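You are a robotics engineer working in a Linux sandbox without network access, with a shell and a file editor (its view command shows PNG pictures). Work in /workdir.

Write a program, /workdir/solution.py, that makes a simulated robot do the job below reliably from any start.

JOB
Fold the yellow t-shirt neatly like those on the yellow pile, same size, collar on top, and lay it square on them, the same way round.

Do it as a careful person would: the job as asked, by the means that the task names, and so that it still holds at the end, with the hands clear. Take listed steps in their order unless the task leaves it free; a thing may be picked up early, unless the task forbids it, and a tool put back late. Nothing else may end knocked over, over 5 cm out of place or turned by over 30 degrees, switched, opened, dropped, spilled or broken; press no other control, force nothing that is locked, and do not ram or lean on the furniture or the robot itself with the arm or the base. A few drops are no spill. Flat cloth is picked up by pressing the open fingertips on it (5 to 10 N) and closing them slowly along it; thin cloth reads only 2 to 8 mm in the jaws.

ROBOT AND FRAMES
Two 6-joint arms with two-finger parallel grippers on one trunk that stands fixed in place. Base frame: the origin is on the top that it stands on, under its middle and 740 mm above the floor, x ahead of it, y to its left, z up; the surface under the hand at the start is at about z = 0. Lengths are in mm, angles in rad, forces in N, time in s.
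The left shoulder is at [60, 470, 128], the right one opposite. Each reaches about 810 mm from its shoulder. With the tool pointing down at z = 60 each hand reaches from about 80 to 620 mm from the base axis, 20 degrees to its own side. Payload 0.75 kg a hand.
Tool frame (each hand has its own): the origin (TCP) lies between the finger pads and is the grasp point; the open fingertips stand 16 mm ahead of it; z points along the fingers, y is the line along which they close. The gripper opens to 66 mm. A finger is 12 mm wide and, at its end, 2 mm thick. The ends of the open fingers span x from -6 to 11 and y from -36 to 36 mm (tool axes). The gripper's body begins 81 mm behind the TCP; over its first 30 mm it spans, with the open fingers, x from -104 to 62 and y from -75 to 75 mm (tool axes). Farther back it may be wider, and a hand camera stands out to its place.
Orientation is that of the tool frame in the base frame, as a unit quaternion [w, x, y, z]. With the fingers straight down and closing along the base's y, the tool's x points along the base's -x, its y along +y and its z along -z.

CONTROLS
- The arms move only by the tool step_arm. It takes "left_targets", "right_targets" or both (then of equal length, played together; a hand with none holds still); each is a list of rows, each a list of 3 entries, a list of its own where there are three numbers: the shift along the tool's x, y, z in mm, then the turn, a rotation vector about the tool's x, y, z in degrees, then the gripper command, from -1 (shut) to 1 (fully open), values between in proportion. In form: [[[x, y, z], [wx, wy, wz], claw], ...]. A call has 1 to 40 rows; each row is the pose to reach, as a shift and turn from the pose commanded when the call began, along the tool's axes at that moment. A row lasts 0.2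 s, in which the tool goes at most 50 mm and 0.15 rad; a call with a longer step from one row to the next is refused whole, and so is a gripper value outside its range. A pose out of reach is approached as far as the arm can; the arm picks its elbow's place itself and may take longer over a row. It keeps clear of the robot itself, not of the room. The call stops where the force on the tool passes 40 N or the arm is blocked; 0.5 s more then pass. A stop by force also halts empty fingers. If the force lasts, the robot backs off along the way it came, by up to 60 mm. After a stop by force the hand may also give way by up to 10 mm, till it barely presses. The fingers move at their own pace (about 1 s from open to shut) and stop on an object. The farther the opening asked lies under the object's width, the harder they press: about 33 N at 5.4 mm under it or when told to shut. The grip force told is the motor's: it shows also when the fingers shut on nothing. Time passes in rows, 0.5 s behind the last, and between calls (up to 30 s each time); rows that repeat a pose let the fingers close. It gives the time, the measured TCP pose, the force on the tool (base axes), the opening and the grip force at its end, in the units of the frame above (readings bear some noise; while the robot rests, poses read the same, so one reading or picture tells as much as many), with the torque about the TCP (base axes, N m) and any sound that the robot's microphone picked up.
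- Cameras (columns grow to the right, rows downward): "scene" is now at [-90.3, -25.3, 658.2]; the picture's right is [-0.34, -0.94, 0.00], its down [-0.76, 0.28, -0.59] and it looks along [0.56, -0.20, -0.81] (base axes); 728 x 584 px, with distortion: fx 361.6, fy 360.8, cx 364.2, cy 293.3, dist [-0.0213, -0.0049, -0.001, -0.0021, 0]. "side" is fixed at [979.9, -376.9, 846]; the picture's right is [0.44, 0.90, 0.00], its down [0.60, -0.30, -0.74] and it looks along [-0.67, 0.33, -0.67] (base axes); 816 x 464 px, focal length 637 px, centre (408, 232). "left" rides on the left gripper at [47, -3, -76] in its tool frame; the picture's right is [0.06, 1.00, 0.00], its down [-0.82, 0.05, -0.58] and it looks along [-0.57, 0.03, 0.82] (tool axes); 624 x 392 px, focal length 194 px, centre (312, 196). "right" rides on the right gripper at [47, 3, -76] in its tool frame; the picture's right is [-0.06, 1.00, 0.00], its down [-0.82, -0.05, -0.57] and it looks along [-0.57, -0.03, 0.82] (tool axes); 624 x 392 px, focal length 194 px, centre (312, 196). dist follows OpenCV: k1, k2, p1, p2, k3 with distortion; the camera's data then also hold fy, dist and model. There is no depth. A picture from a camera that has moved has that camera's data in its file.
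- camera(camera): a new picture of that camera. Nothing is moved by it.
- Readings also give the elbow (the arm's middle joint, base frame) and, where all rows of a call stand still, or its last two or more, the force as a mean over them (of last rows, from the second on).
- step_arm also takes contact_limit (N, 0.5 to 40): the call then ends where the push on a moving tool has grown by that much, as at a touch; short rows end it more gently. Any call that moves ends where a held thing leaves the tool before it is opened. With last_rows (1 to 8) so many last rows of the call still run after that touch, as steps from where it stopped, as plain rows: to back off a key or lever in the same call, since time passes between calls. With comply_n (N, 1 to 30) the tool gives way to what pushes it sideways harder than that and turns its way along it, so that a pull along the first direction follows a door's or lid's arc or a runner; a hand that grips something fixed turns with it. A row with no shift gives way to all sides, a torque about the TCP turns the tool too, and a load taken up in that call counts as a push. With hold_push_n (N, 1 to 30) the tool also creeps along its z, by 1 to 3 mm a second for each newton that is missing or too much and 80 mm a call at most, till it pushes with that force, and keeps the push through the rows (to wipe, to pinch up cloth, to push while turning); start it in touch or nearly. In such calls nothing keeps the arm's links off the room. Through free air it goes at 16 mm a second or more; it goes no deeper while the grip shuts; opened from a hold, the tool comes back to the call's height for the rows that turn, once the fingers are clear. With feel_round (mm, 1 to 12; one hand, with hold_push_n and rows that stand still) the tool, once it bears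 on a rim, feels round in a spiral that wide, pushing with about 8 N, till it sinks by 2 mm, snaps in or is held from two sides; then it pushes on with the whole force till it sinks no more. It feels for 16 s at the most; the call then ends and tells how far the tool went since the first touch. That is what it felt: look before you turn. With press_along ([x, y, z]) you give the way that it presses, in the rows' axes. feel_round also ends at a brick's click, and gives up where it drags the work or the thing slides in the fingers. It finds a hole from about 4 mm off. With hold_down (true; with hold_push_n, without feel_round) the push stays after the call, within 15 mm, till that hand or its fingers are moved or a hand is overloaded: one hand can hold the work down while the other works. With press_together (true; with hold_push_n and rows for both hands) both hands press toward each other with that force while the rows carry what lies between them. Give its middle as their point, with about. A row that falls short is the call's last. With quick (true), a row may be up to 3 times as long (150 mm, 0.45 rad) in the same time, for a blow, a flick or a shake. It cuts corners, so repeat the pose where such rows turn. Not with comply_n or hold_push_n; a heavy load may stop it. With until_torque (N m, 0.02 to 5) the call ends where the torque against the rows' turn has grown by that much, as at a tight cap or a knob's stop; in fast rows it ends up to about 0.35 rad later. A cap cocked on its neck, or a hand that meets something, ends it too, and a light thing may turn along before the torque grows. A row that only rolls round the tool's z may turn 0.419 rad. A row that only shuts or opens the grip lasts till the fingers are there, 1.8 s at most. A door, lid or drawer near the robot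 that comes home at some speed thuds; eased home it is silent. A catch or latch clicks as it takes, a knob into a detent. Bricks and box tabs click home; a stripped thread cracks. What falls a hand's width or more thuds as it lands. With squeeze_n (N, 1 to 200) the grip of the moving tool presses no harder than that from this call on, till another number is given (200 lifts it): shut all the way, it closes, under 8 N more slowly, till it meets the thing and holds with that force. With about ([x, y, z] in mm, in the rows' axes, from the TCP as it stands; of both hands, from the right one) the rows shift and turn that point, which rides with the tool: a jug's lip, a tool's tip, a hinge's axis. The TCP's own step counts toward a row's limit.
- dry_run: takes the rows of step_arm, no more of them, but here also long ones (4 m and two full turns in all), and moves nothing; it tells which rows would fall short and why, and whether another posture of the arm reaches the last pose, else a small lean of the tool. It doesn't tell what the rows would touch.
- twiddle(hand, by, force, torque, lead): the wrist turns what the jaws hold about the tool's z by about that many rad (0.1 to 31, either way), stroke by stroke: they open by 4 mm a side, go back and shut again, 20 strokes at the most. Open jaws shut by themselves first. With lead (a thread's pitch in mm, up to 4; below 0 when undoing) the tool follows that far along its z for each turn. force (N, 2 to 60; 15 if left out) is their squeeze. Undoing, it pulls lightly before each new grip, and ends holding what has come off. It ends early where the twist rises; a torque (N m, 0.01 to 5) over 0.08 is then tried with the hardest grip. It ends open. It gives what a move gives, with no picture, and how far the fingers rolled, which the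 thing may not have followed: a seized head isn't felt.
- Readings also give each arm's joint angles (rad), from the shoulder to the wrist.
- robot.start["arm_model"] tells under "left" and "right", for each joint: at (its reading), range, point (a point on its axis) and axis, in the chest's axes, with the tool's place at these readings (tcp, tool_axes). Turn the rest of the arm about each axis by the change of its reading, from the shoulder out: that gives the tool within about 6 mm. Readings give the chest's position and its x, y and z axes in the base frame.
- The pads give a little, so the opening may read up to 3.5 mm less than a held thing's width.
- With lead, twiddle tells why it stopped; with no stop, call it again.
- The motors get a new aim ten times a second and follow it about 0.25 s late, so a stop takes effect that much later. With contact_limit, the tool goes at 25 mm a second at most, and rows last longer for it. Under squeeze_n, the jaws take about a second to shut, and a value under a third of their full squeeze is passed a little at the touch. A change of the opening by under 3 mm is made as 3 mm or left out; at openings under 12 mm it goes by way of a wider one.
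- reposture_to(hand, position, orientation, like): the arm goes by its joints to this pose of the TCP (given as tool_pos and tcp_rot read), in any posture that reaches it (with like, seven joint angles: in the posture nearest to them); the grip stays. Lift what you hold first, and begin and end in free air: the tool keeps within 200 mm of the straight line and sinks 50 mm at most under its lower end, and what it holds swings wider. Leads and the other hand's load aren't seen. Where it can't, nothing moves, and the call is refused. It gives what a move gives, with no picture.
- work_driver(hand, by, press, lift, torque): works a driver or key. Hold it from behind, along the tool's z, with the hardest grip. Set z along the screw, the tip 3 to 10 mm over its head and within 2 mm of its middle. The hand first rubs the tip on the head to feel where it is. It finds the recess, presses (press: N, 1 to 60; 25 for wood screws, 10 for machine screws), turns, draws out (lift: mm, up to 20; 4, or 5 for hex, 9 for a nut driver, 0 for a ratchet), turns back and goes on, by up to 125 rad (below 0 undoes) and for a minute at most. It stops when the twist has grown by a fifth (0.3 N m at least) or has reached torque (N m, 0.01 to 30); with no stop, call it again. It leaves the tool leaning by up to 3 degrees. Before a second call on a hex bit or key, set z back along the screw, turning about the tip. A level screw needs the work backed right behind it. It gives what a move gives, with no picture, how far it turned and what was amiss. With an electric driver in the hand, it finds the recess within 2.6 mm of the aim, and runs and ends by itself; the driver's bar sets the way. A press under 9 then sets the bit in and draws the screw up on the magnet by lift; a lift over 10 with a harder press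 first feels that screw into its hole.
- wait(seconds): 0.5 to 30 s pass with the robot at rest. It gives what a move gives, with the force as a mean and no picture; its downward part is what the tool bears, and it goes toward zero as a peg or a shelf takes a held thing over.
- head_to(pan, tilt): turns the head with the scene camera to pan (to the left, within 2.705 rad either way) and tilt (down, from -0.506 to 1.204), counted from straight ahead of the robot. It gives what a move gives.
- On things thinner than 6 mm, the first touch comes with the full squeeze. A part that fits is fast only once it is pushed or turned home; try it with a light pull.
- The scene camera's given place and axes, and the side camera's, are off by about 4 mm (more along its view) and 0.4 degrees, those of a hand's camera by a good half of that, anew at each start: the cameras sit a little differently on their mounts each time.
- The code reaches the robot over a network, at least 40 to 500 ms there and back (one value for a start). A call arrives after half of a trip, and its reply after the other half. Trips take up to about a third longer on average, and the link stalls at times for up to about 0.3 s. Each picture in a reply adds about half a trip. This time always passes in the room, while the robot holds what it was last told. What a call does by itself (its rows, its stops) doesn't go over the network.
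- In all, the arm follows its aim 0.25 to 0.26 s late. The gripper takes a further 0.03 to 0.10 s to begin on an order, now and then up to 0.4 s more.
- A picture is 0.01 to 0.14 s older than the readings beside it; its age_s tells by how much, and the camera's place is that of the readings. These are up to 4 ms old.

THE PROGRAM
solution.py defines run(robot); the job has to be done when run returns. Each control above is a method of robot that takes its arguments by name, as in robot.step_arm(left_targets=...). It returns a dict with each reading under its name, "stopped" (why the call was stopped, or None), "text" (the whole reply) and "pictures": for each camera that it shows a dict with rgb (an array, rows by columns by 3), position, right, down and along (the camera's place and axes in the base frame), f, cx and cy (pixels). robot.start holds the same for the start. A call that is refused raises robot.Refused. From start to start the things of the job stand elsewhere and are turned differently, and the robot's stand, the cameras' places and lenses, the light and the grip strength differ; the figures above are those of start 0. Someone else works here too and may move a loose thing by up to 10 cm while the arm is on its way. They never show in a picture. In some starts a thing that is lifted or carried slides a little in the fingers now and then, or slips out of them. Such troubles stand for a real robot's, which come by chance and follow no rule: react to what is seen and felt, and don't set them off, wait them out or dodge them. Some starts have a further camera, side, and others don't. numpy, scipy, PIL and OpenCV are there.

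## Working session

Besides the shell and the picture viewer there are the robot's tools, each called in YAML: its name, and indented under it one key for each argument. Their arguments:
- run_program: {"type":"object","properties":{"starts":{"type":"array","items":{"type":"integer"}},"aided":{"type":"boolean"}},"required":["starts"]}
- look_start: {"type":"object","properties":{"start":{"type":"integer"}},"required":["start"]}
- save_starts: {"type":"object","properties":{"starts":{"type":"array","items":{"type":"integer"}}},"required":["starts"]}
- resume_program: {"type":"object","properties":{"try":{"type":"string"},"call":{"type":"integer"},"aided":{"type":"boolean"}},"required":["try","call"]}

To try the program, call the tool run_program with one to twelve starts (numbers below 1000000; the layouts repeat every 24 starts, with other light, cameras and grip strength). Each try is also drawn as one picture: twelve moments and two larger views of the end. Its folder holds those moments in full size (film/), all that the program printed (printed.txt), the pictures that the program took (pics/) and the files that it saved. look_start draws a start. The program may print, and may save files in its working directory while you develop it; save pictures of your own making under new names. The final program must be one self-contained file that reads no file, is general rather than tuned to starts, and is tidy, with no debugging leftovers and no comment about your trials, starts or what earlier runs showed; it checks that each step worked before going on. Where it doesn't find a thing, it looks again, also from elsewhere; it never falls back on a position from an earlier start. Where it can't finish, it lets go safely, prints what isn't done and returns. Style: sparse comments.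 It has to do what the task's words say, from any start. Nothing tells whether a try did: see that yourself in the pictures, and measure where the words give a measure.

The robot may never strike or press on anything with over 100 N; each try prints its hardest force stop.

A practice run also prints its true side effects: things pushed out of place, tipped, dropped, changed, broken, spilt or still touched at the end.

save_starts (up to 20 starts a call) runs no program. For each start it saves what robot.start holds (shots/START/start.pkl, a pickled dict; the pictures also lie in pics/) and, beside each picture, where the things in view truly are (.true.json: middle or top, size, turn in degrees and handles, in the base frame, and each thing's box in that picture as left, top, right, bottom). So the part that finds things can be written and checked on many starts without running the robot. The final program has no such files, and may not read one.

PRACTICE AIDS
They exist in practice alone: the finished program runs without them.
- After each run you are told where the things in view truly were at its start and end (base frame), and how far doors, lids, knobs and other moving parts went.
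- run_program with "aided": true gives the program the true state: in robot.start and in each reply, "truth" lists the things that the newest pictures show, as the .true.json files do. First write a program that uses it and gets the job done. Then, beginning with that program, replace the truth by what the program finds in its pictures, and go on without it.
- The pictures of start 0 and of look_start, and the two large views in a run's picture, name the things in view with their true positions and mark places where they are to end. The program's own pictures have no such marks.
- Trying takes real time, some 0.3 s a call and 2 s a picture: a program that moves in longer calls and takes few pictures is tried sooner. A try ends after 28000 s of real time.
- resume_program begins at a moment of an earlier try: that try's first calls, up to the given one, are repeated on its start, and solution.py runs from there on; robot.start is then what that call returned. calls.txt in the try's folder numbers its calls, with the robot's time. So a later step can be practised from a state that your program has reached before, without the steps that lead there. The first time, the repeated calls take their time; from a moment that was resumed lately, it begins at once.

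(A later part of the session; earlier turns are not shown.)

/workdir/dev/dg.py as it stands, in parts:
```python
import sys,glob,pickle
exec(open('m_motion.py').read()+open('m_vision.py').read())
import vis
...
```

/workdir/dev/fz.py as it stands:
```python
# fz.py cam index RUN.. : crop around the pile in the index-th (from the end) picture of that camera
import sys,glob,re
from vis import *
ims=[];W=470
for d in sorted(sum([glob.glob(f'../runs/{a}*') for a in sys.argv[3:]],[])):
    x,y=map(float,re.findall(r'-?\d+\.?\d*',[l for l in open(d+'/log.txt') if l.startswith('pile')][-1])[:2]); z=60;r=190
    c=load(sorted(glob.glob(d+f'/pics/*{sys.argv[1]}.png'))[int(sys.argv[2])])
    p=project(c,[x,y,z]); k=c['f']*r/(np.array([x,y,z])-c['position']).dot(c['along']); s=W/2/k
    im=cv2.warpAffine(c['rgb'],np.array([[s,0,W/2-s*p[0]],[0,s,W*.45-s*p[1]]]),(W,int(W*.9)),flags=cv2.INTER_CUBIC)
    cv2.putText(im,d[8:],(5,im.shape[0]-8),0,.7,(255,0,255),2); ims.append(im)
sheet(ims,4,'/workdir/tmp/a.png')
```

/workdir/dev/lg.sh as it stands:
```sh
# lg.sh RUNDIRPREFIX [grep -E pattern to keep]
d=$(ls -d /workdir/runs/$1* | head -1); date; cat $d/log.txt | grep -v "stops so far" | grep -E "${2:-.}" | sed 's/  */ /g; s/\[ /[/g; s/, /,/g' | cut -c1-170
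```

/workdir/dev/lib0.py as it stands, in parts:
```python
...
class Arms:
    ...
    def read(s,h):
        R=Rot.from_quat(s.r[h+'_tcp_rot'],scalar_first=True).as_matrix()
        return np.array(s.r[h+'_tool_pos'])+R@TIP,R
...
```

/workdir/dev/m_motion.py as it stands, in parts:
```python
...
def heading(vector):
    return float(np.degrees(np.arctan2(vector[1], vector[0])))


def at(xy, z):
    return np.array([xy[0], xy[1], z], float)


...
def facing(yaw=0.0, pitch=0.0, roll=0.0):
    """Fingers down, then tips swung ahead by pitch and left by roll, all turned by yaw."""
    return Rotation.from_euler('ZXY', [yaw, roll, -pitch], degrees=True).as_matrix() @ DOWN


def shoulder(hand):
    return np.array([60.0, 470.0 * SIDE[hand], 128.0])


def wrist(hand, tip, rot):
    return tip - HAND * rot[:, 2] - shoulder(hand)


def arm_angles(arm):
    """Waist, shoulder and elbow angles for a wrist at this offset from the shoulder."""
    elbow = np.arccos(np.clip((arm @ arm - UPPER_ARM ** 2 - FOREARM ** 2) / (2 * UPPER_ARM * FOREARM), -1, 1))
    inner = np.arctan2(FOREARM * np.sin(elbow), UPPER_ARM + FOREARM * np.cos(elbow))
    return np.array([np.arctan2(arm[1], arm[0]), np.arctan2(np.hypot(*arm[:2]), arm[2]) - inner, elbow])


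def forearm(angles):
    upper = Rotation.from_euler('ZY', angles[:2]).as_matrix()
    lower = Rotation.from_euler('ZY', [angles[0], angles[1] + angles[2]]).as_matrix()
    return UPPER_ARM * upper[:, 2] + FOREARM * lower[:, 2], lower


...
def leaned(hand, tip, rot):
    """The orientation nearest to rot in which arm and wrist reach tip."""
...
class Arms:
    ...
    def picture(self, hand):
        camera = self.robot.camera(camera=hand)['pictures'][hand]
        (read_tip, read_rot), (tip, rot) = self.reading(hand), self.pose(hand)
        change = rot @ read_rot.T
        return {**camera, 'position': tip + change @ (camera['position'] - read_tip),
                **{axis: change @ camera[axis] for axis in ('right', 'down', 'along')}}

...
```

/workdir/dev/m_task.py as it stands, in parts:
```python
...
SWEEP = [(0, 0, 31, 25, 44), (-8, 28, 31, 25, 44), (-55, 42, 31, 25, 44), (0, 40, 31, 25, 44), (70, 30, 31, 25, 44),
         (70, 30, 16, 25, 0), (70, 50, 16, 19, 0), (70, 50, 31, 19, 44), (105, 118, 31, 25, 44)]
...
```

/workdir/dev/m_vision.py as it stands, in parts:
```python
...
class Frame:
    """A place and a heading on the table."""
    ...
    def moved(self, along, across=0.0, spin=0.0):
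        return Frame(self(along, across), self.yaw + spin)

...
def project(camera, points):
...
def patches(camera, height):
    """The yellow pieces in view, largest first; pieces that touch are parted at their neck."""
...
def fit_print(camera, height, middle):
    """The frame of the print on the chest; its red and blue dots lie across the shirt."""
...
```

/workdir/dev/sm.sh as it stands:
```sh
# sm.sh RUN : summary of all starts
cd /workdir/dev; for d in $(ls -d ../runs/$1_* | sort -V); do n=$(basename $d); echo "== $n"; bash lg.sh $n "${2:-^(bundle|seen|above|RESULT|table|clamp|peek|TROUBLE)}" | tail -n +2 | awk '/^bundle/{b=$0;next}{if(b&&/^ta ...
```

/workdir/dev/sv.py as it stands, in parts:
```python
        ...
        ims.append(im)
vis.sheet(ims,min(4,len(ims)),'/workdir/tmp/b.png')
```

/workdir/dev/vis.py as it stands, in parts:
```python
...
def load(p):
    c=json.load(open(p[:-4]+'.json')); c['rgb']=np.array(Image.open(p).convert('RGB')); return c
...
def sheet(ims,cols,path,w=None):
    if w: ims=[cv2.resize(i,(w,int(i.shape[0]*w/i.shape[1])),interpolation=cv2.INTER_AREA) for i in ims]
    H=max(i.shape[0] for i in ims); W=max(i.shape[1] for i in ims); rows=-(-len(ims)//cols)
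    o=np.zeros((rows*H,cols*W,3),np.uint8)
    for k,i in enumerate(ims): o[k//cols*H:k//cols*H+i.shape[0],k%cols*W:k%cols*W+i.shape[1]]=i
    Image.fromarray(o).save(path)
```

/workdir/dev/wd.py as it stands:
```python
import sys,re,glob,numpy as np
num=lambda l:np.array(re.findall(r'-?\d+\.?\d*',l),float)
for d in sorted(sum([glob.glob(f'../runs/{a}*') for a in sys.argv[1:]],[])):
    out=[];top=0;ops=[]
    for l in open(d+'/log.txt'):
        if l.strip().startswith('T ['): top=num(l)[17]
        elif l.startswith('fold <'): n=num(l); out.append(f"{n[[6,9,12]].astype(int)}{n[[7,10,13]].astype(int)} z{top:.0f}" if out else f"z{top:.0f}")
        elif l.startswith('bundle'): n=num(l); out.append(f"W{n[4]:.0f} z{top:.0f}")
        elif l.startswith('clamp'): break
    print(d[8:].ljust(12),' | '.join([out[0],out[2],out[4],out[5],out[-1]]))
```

```bash
cd /workdir/dev; bash sm.sh 043 "^(RESULT|hangs|table)" 26 | paste -s | sed 's/==/\n/g'; python3 ph.py 043; python3 wd.py 043; python3 fz.py scene -1 043; bash lg.sh 043_start29 "^(lay|smooth)"; bash lg.sh 043_start26 "^(lay|smooth)"
```

```text
 043_start7	table 1.0332606242897597	hangs 0.0	RESULT [-3.7 -9. ] 3.08417	
 043_start24	table 0.8280136791117165	hangs 0.0	RESULT [8.1 11.4] -5.92083	
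 043_start25	table 0.6450435442422062	hangs 0.0	RESULT [-1. 5.4] -1.811240	
 043_start26	table -2.5599814416371345	hangs 0.0	RESULT [-5.9 2.7] -1.53441	
 043_start27	table 4.012615220310419	hangs 0.0	RESULT [0.7 7.7] -5.371743	
 043_start28	table -5.070886108747008	hangs 0.0	RESULT [5.7 -13.8] -0.1803	
 043_start29	table 5.8444449710221384	hangs 0.0	RESULT [-14.2 15.2] -7.499	
 043_start30	table -0.9208232670541179	hangs 0.0	RESULT [0.3 6.3] -5.547056	
 043_start32	table -0.9610055058546436	hangs 0.0	RESULT [-3.6 -2.8] -4.2057	
 043_start33	table 0.15289212146850417	hangs 96.0	RESULT [-3.2 2.5] -3.66793	
 043_start34	table 3.400487641209061	hangs 0.0	RESULT [3. -2.5] 4.4836273	
 043_start35	table 3.488973153906411	hangs 0.0	RESULT [-3.8 6.1] -0.20933
043_start24 W 172.0 R -86.0 slv [49. 52.] [41. 32.] cl [-5. 10.] land [-5, -8, -5] [-23, 0, 7] [0, 0, -10] [0, 6, -6] top 38.0 35.0
043_start25 W 188.0 R -84.0 slv [32. 42.] [33. 32.] cl [-5. 20.] land [-1, -2, -6] [-18, 6, 0] [-13, 6, -3] [-4, 5, -6] [-4, 9, -6] top 40.0 36.0
043_start26 W 170.0 R -87.0 slv [26. 33.] [16. 13.] cl [-10.  11.] land [-1, -5, -2] [-21, -13, 5] [-13, -6, 0] [-8, 3, 0] top 34.0 37.0
043_start27 W 183.0 R -85.0 slv [37. 33.] [27. 23.] cl [-5. 17.] land [-1, -4, -5] [-14, 1, 0] [0, 0, -9] [0, 7, -7] top 39.0 39.0
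043_start28 W 179.0 R -90.0 slv [38. 47.] [32. 29.] cl [-5. 16.] land [0, -11, 0] [0, -11, -2] [3, -3, 2] top 38.0 42.0
043_start29 W 168.0 R -87.0 slv [25. 28.] [22. 17.] cl [-10.  13.] land [-3, -6, -9] [-40, -12, -10] [-19, 0, -11] [-16, 6, -7] top 34.0 40.0
043_start30 W 182.0 R -86.0 slv [35. 37.] [29. 26.] cl [-4. 18.] land [-3, 0, -5] [-15, 4, -1] [-4, 4, -6] [-2, 10, -8] top 35.0 39.0
043_start32 W 186.0 R -86.0 slv [36. 36.] [28. 24.] cl [-8. 20.] land [-5, -12, -4] [-3, -3, 0] top 38.0 43.0
043_start33 W 169.0 R -81.0 slv [38. 48.] [28. 29.] cl [-7.  7.] land [-6, -9, -6] [-28, -4, 4] [-23, -4, 1] [-10, -4, -9] [-7, 6, -6] top 39.0 36.0
043_start34 W 175.0 R -84.0 slv [32. 57.] [22. 30.] cl [-7. 10.] land [1, -17, 2] [2, -14, 2] [-7, -12, 6] [1, -14, 2] [2, -5, 6] top 33.0 37.0
043_start35 W 185.0 R -88.0 slv [39. 36.] [29. 21.] cl [-7. 15.] land [-3, -5, -1] [-19, 2, 8] [-14, 1, 5] [-7, 0, 2] [-8, 6, 3] top 35.0 38.0
043_start7 W 180.0 R -86.0 slv [37. 49.] [31. 27.] cl [-8. 14.] land [-3, -14, 1] [-7, -13, 3] [-3, -14, 2] [-1, -7, 4] top 37.0 33.0
043_start24  z27 | [-167 -211 -208][81 89 91] z36 | [-89 -89 -92][74 83 88] z39 | W174 z39 | W172 z38
043_start25  z25 | [-161 -210 -198][106  82  91] z42 | [-96 -90 -86][109  94 102] z41 | W188 z41 | W188 z40
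043_start26  z34 | [-165 -216 -186][87 89 90] z36 | [-93 -92 -96][82 79 76] z37 | W172 z37 | W170 z34
043_start27  z29 | [-167 -224 -197][92 95 94] z38 | [-94 -89 -91][91 96 91] z40 | W185 z40 | W183 z39
043_start28  z27 | [-163 -211 -190][88 92 91] z34 | [-99 -91 -92][83 88 90] z39 | W180 z39 | W179 z38
043_start29  z37 | [-164 -216 -200][90 95 94] z33 | [-90 -91 -96][74 81 81] z38 | W173 z38 | W168 z34
043_start30  z24 | [-166 -154 -191][92 96 92] z42 | [-92 -90 -97][94 95 87] z36 | W182 z36 | W182 z35
043_start32  z24 | [-168 -210 -192][ 92  96 104] z36 | [-93 -90 -90][ 93  98 105] z37 | W190 z37 | W186 z38
043_start33  z27 | [-169 -221 -191][82 94 92] z34 | [-90 -88 -92][81 88 87] z39 | W175 z39 | W169 z39
043_start34  z25 | [-170 -215 -207][90 92 87] z29 | [-87 -87 -93][87 88 89] z33 | W178 z33 | W175 z33
043_start35  z29 | [-172 -220 -212][ 82  95 103] z33 | [-89 -90 -89][ 86  96 102] z37 | W186 z37 | W185 z35
043_start7   z34 | [-170 -216 -190][89 92 92] z32 | [-92 -90 -89][ 81  89 101] z36 | W182 z36 | W180 z37
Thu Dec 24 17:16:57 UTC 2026
lay t157.4 w1987 | l [321 -189 184] e[-1 1 -5] F[5 -7 -6] op 7.7 30 
lay t161.8 w2080 | l [256 172 184] e[0 -1 1] F[12 -11 2] op 7.5 30 
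lay t166.8 w2178 | l [203 274 64] e[0 -1 2] F[4 -2 6] op 7.4 30 
smooth t168.6 w2217 | l [203 274 79] e[0 -1 2] F[-10 0 3] op 43.7 0 
smooth t170.1 w2246 | l [184 295 79] e[1 -1 2] F[-10 -2 4] op 43.7 0 
smooth t171.5 w2277 | l [135 286 79] e[6 -2 4] F[-7 7 14] op 43.4 0 
smooth t172.9 w2306 | l [185 309 79] e[0 -1 2] F[12 1 -8] op 43.7 0 
smooth t174.8 w2334 | l [252 333 79] e[-2 -2 3] F[12 3 -8] op 43.7 0 
smooth t176.3 w2360 | l [252 333 64] e[0 -1 3] F[3 1 7] op 3.8 32 
smooth t177.7 w2385 | l [243 350 64] e[0 -2 2] F[-8 -6 1] op 3.8 33 
smooth t179.1 w2404 | l [243 350 79] e[0 -1 1] F[-2 -2 -11] op 44.3 0 
smooth t181.0 w2410 | l [242 427 79] e[0 -3 1] F[-9 -8 2] op 44.3 0 
smooth t182.6 w2412 | l [242 418 170] e[-2 -1 0] F[0 0 -10] op 44.3 0 
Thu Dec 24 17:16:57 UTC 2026
lay t174.8 w2178 | l [323 -207 174] e[-3 0 -4] F[3 -2 -6] op 8.4 30 
lay t179.4 w2290 | l [245 146 174] e[2 -1 0] F[10 -12 2] op 8.4 30 
lay t184.6 w2421 | l [199 249 55] e[-1 -1 2] F[4 -1 6] op 8.1 29 
smooth t186.6 w2462 | l [199 249 70] e[2 -1 3] F[-8 2 3] op 44.1 0 
smooth t188.1 w2483 | l [180 272 70] e[2 -3 3] F[-9 -2 4] op 44.1 0 
smooth t189.6 w2516 | l [131 265 70] e[4 -2 4] F[-4 4 11] op 43.2 0 
smooth t191.1 w2544 | l [182 286 70] e[0 -1 3] F[10 0 -8] op 44.1 0 
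smooth t193.0 w2568 | l [250 305 70] e[-3 -2 3] F[11 1 -8] op 44.1 0 
smooth t194.6 w2589 | l [250 305 55] e[-2 -2 3] F[0 2 6] op 4.1 33 
smooth t196.1 w2608 | l [242 324 55] e[0 -3 1] F[9 0 -2] op 4.1 33 
smooth t197.6 w2628 | l [242 324 70] e[-1 -3 1] F[4 -1 -9] op 43.8 0 
smooth t199.5 w2639 | l [246 400 70] e[1 -2 2] F[-7 -6 2] op 43.8 0 
smooth t201.2 w2642 | l [245 391 170] e[-1 -1 1] F[1 0 -8] op 43.8 0 
```

View /workdir/tmp/a.png

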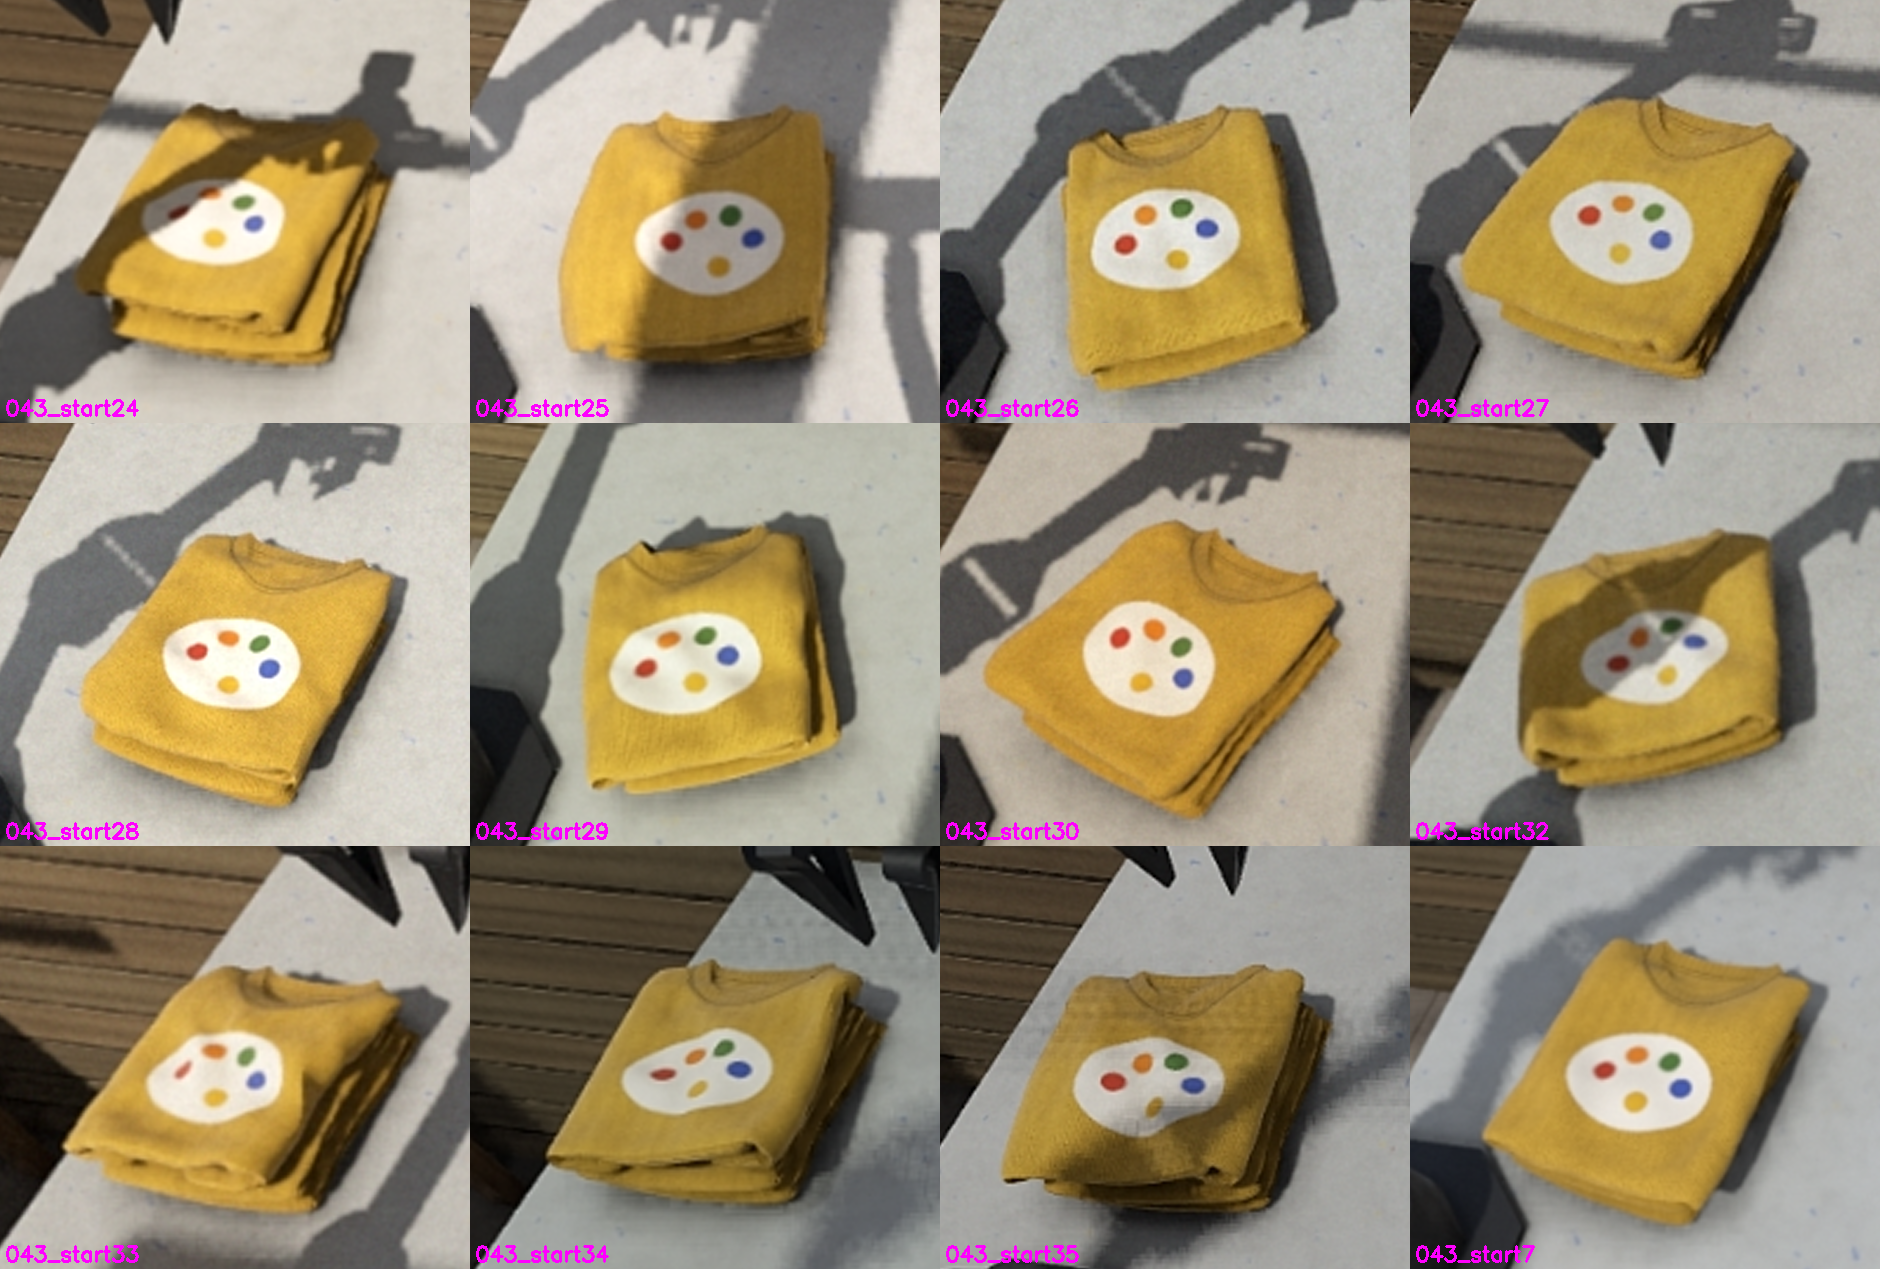

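```bash
cd /workdir/dev; cp m_task.py m_task_043.py; cat > t1.py <<'E'
exec(open('fake.py').read())
PILES=[(350,330,3),(249,242,14),(215,247,23),(213,255,-8),(283,255,-9),(222,267,26),(248,255,-19),(244,300,-11),(331,404,26),(344,579,2),(374,592,4),(326,432,8)]
for n,(x,y,a) in enumerate(PILES):
    clamp=Frame((x,y),a).moved(-14,12); out=[]
    for along,across,height,skew,gap in SWEEP[:5:2]:
        spot=clamp(along,across); base=shoulder('left')[:2]-spot
        pb=(heading(base) - np.degrees(np.arcsin(min(1, 185 / np.linalg.norm(base)))) + 90) % 360 - 90
        need=max(skew,clamp.yaw+90-pb)
        for rot in facing(clamp.yaw,-need,-63),facing(clamp.yaw-need+skew,-skew,-63):
            tip=at(spot,73); r=leaned('left',tip,rot); arm=wrist('left',tip,r); A=arm_angles(arm); e=Rotation.from_matrix(forearm(A)[1].T@r).as_euler('ZYZ',degrees=True)
            out.append(f"{need:.0f} el{np.degrees(np.arcsin(-r[2,2])):.0f} j{np.degrees(A[2]):.0f}{e}")
    print(n,*out[:4],sep=' | ')
E
python3 t1.py
```

```text
0 | 25 el24 j107[-50.  91.  44.] | 25 el24 j107[-50.  91.  44.] | 25 el24 j117[-43.  92.  51.] | 25 el24 j117[-43.  92.  51.]
1 | 25 el24 j137[-73.  72.  47.] | 25 el24 j137[-73.  72.  47.] | 41 el20 j139[-59.  82.  50.] | 41 el24 j139[-58.  79.  52.]
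2 | 37 el21 j142[-72.  75.  48.] | 37 el24 j142[-72.  72.  49.] | 64 el11 j137[-57.  88.  51.] | 64 el24 j138[-54.  81.  53.]
3 | 25 el24 j129[-55.  82.  49.] | 25 el24 j129[-55.  82.  49.] | 51 el17 j125[-38.  95.  51.] | 51 el24 j126[-37.  92.  57.]
4 | 25 el24 j113[-53.  87.  45.] | 25 el24 j113[-53.  87.  45.] | 25 el24 j124[-46.  88.  52.] | 25 el24 j124[-46.  88.  52.]
5 | 39 el21 j141[-68.  77.  49.] | 39 el24 j141[-67.  74.  50.] | 71 el8 j134[-52.  92.  52.] | 71 el24 j135[-49.  84.  54.]
6 | 25 el24 j114[-48.  90.  48.] | 25 el24 j114[-48.  90.  48.] | 25 el24 j124[-40.  91.  55.] | 25 el24 j124[-40.  91.  55.]
7 | 25 el24 j121[-46.  89.  51.] | 25 el24 j121[-46.  89.  51.] | 28 el24 j128[-35.  92.  57.] | 28 el24 j128[-35.  92.  58.]
8 | 25 el24 j122[-53.  85.  48.] | 25 el24 j122[-53.  85.  48.] | 26 el24 j132[-44.  87.  55.] | 26 el24 j132[-44.  87.  55.]
9 | 25 el24 j80[-25. 115.  56.] | 25 el24 j80[-25. 115.  56.] | 25 el24 j83[-16. 116.  64.] | 25 el24 j83[-16. 116.  64.]
10 | 25 el24 j71[-28. 118.  52.] | 25 el24 j71[-28. 118.  52.] | 25 el24 j76[-19. 119.  60.] | 25 el24 j76[-19. 119.  60.]
11 | 25 el24 j108[-40.  97.  51.] | 25 el24 j108[-40.  97.  51.] | 25 el24 j116[-31.  98.  58.] | 25 el24 j116[-31.  98.  58.]
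```

```bash
cd /workdir/dev; ls ../runs/043_start24/pics | tail -16; cat ../shots/0/pics/*scene.true.json | head -c 1500; cat > ab.py <<'E'
# ab.py RUN.. : from-above picture at the end, with the pile's outline from the picture before
import sys,glob,pickle
exec(open('m_motion.py').read()+open('m_vision.py').read())
import vis
ims=[]
for d in sorted(sum([glob.glob(f'../runs/{a}*') for a in sys.argv[1:]],[])):
    C=[vis.load(p) for p in sorted(glob.glob(d+'/pics/*left.png'))[1:]]; C=[c for c in C if 335<c['position'][2]<385]; a,b=C[0],C[-1]
    p=min([p for p in patches(a,39) if p.motif is not None],key=lambda p:np.linalg.norm(p.motif-a['position'][:2])); F=fit_print(a,39,p.motif).moved(44)
    g=np.arange(150,-150,-1/1.5); U,W=np.meshgrid(g,g,indexing='ij'); XY=F.origin+np.dstack([U,W])@F.axes
    im=cv2.remap(b['rgb'],project(b,np.dstack([XY,np.full(U.shape,54.)])).astype(np.float32),None,cv2.INTER_CUBIC); k=lambda u,v:(int((150-v)*1.5),int((150-u)*1.5))
    for m,col in (0,(255,0,255)),(25,(0,200,255)),(-25,(0,200,255)): cv2.rectangle(im,k(114.5+m,94.5+m),k(-114.5-m,-94.5-m),col,1)
    cv2.putText(im,d[8:],(5,14),0,.5,(255,0,255),2); ims.append(im)
vis.sheet(ims,4,'/workdir/tmp/b.png')
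E
python3 ab.py 043
```

```text
115_scene.json
115_scene.png
128_left.json
128_left.png
131_scene.json
131_scene.png
132_side.json
132_side.png
134_left.json
134_left.png
136_left.json
136_left.png
138_left.json
138_left.png
140_left.json
140_left.png
{"time_s": 0.0, "things": [{"name": "yellow t-shirt", "centre": [401.0, -83.0, 2.0], "corners": [[197.0, 116.0, 2.0], [147.0, -213.0, 2.0], [477.0, -350.0, 3.0], [552.0, 149.0, 3.0]], "top_z": 8.0, "own_corners": [[197.0, 116.0, 2.0], [147.0, -213.0, 2.0], [477.0, -350.0, 3.0], [552.0, 149.0, 3.0]], "lies_open": 1.0, "neck": [602.0, -113.0, 2.0], "box": [199, 226, 414, 409]}, {"name": "folded yellow t-shirt", "centre": [350.0, 330.0, 31.0], "size": [189.0, 229.0, 21.0], "yaw": -87.0, "tilt": 0, "foot_top_z": [21.0, 42.0], "box": [57, 313, 163, 435]}, {"name": "folded yellow t-shirt", "centre": [363.0, 324.0, 10.0], "size": [189.0, 229.0, 21.0], "yaw": -89.0, "tilt": 0, "foot_top_z": [-2.0, 22.0], "box": [79, 317, 168, 433]}, {"name": "wooden chest", "centre": [324.0, -455.0, 39.0], "size": [88.0, 33.0, 78.0], "yaw": -90.0, "tilt": 0, "foot_top_z": [0.0, 78.0], "box": [462, 253, 498, 279]}, {"name": "wooden foot", "centre": [239.0, -510.0, 17.0], "size": [21.0, 42.0, 34.0], "yaw": -90.0, "tilt": 0, "foot_top_z": [0.0, 34.0], "box": [510, 284, 527, 304]}]}
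```

View /workdir/tmp/b.png

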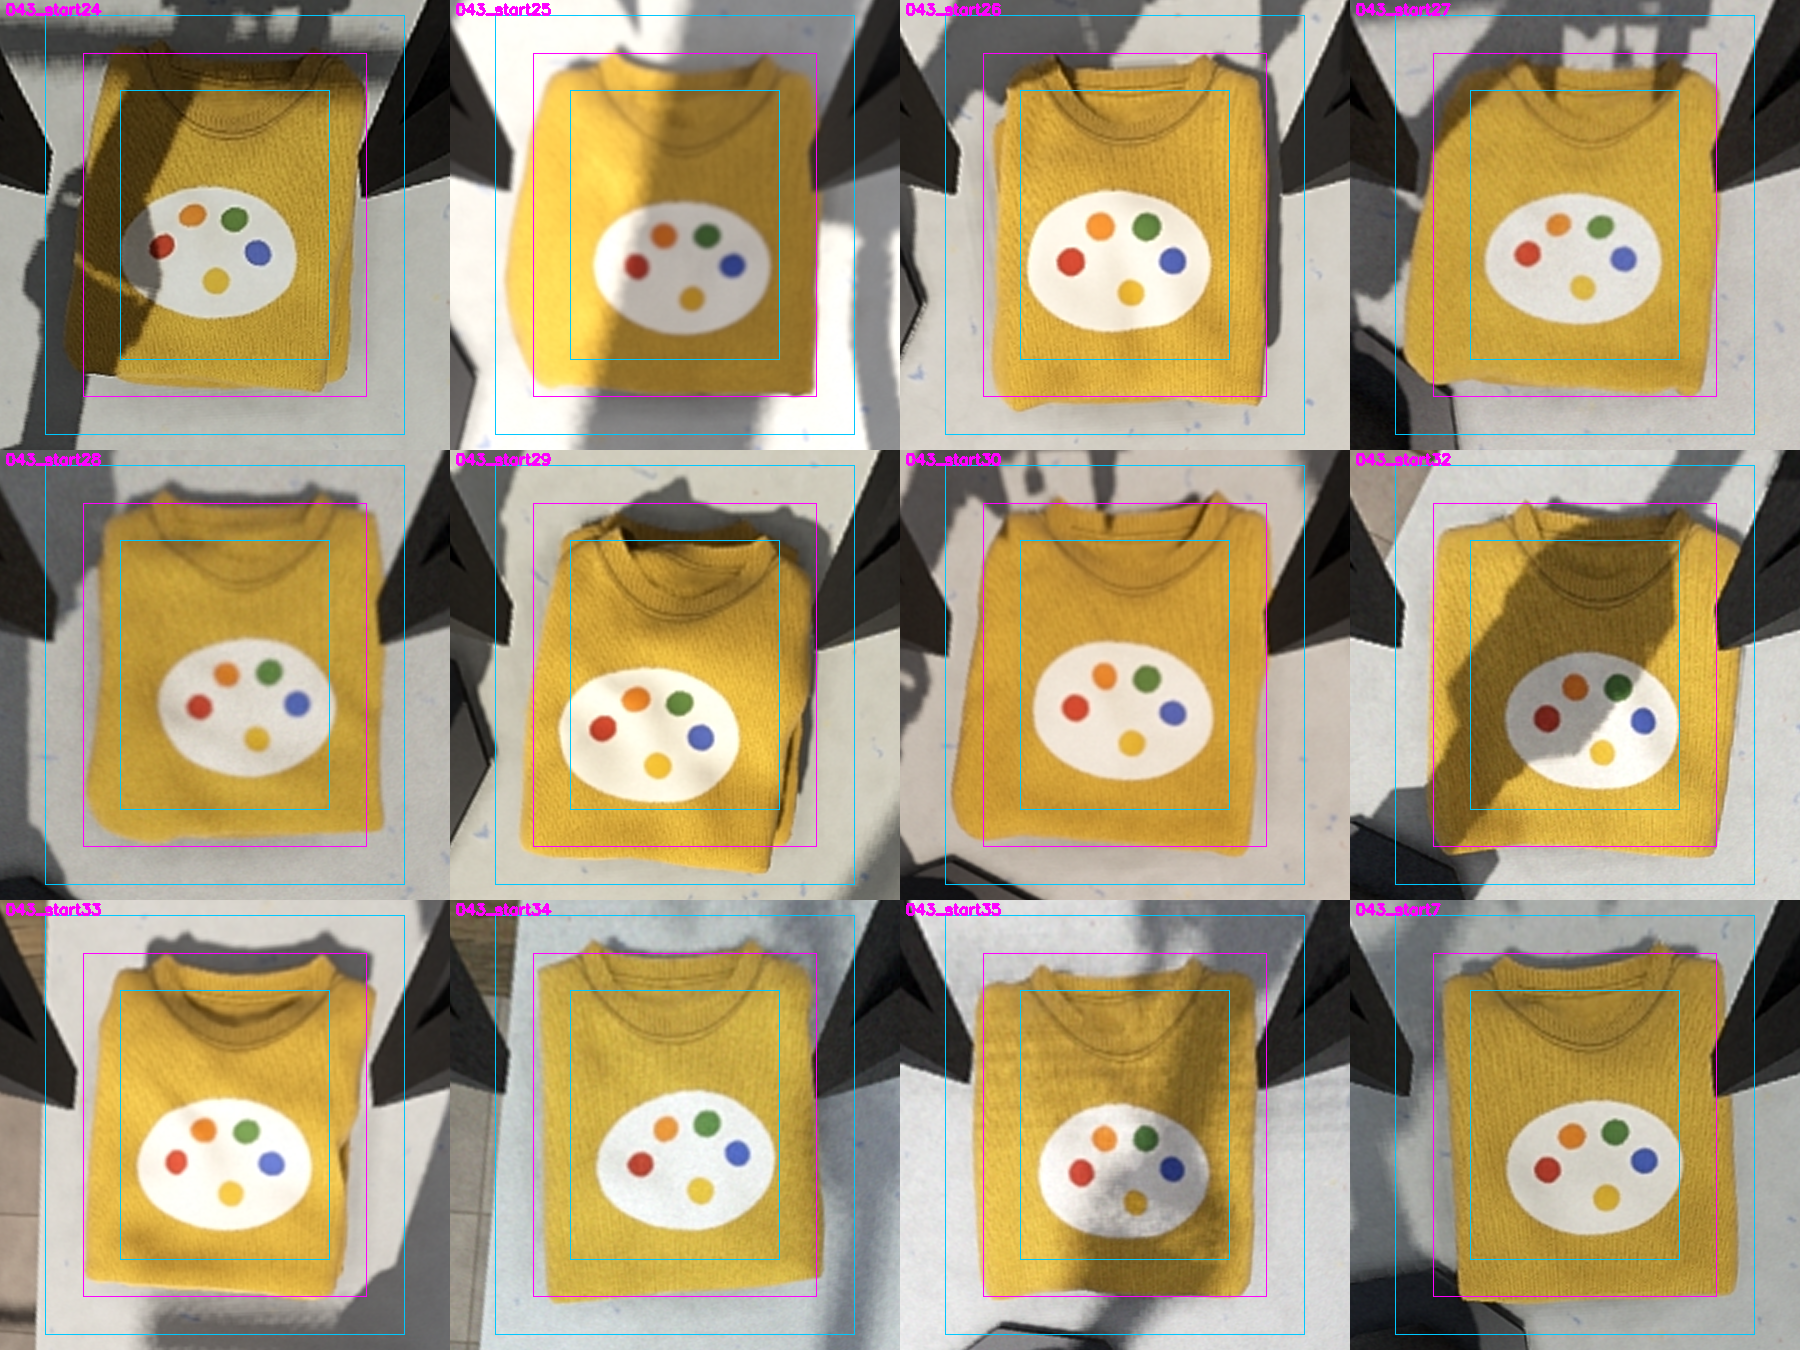

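```bash
cd /workdir/dev; sed -i 's/z=60;r=190/z=60;r=float(__import__("os").environ.get("R",190))/' fz.py; R=280 python3 fz.py scene -3 043
```

```text
(no output)
```

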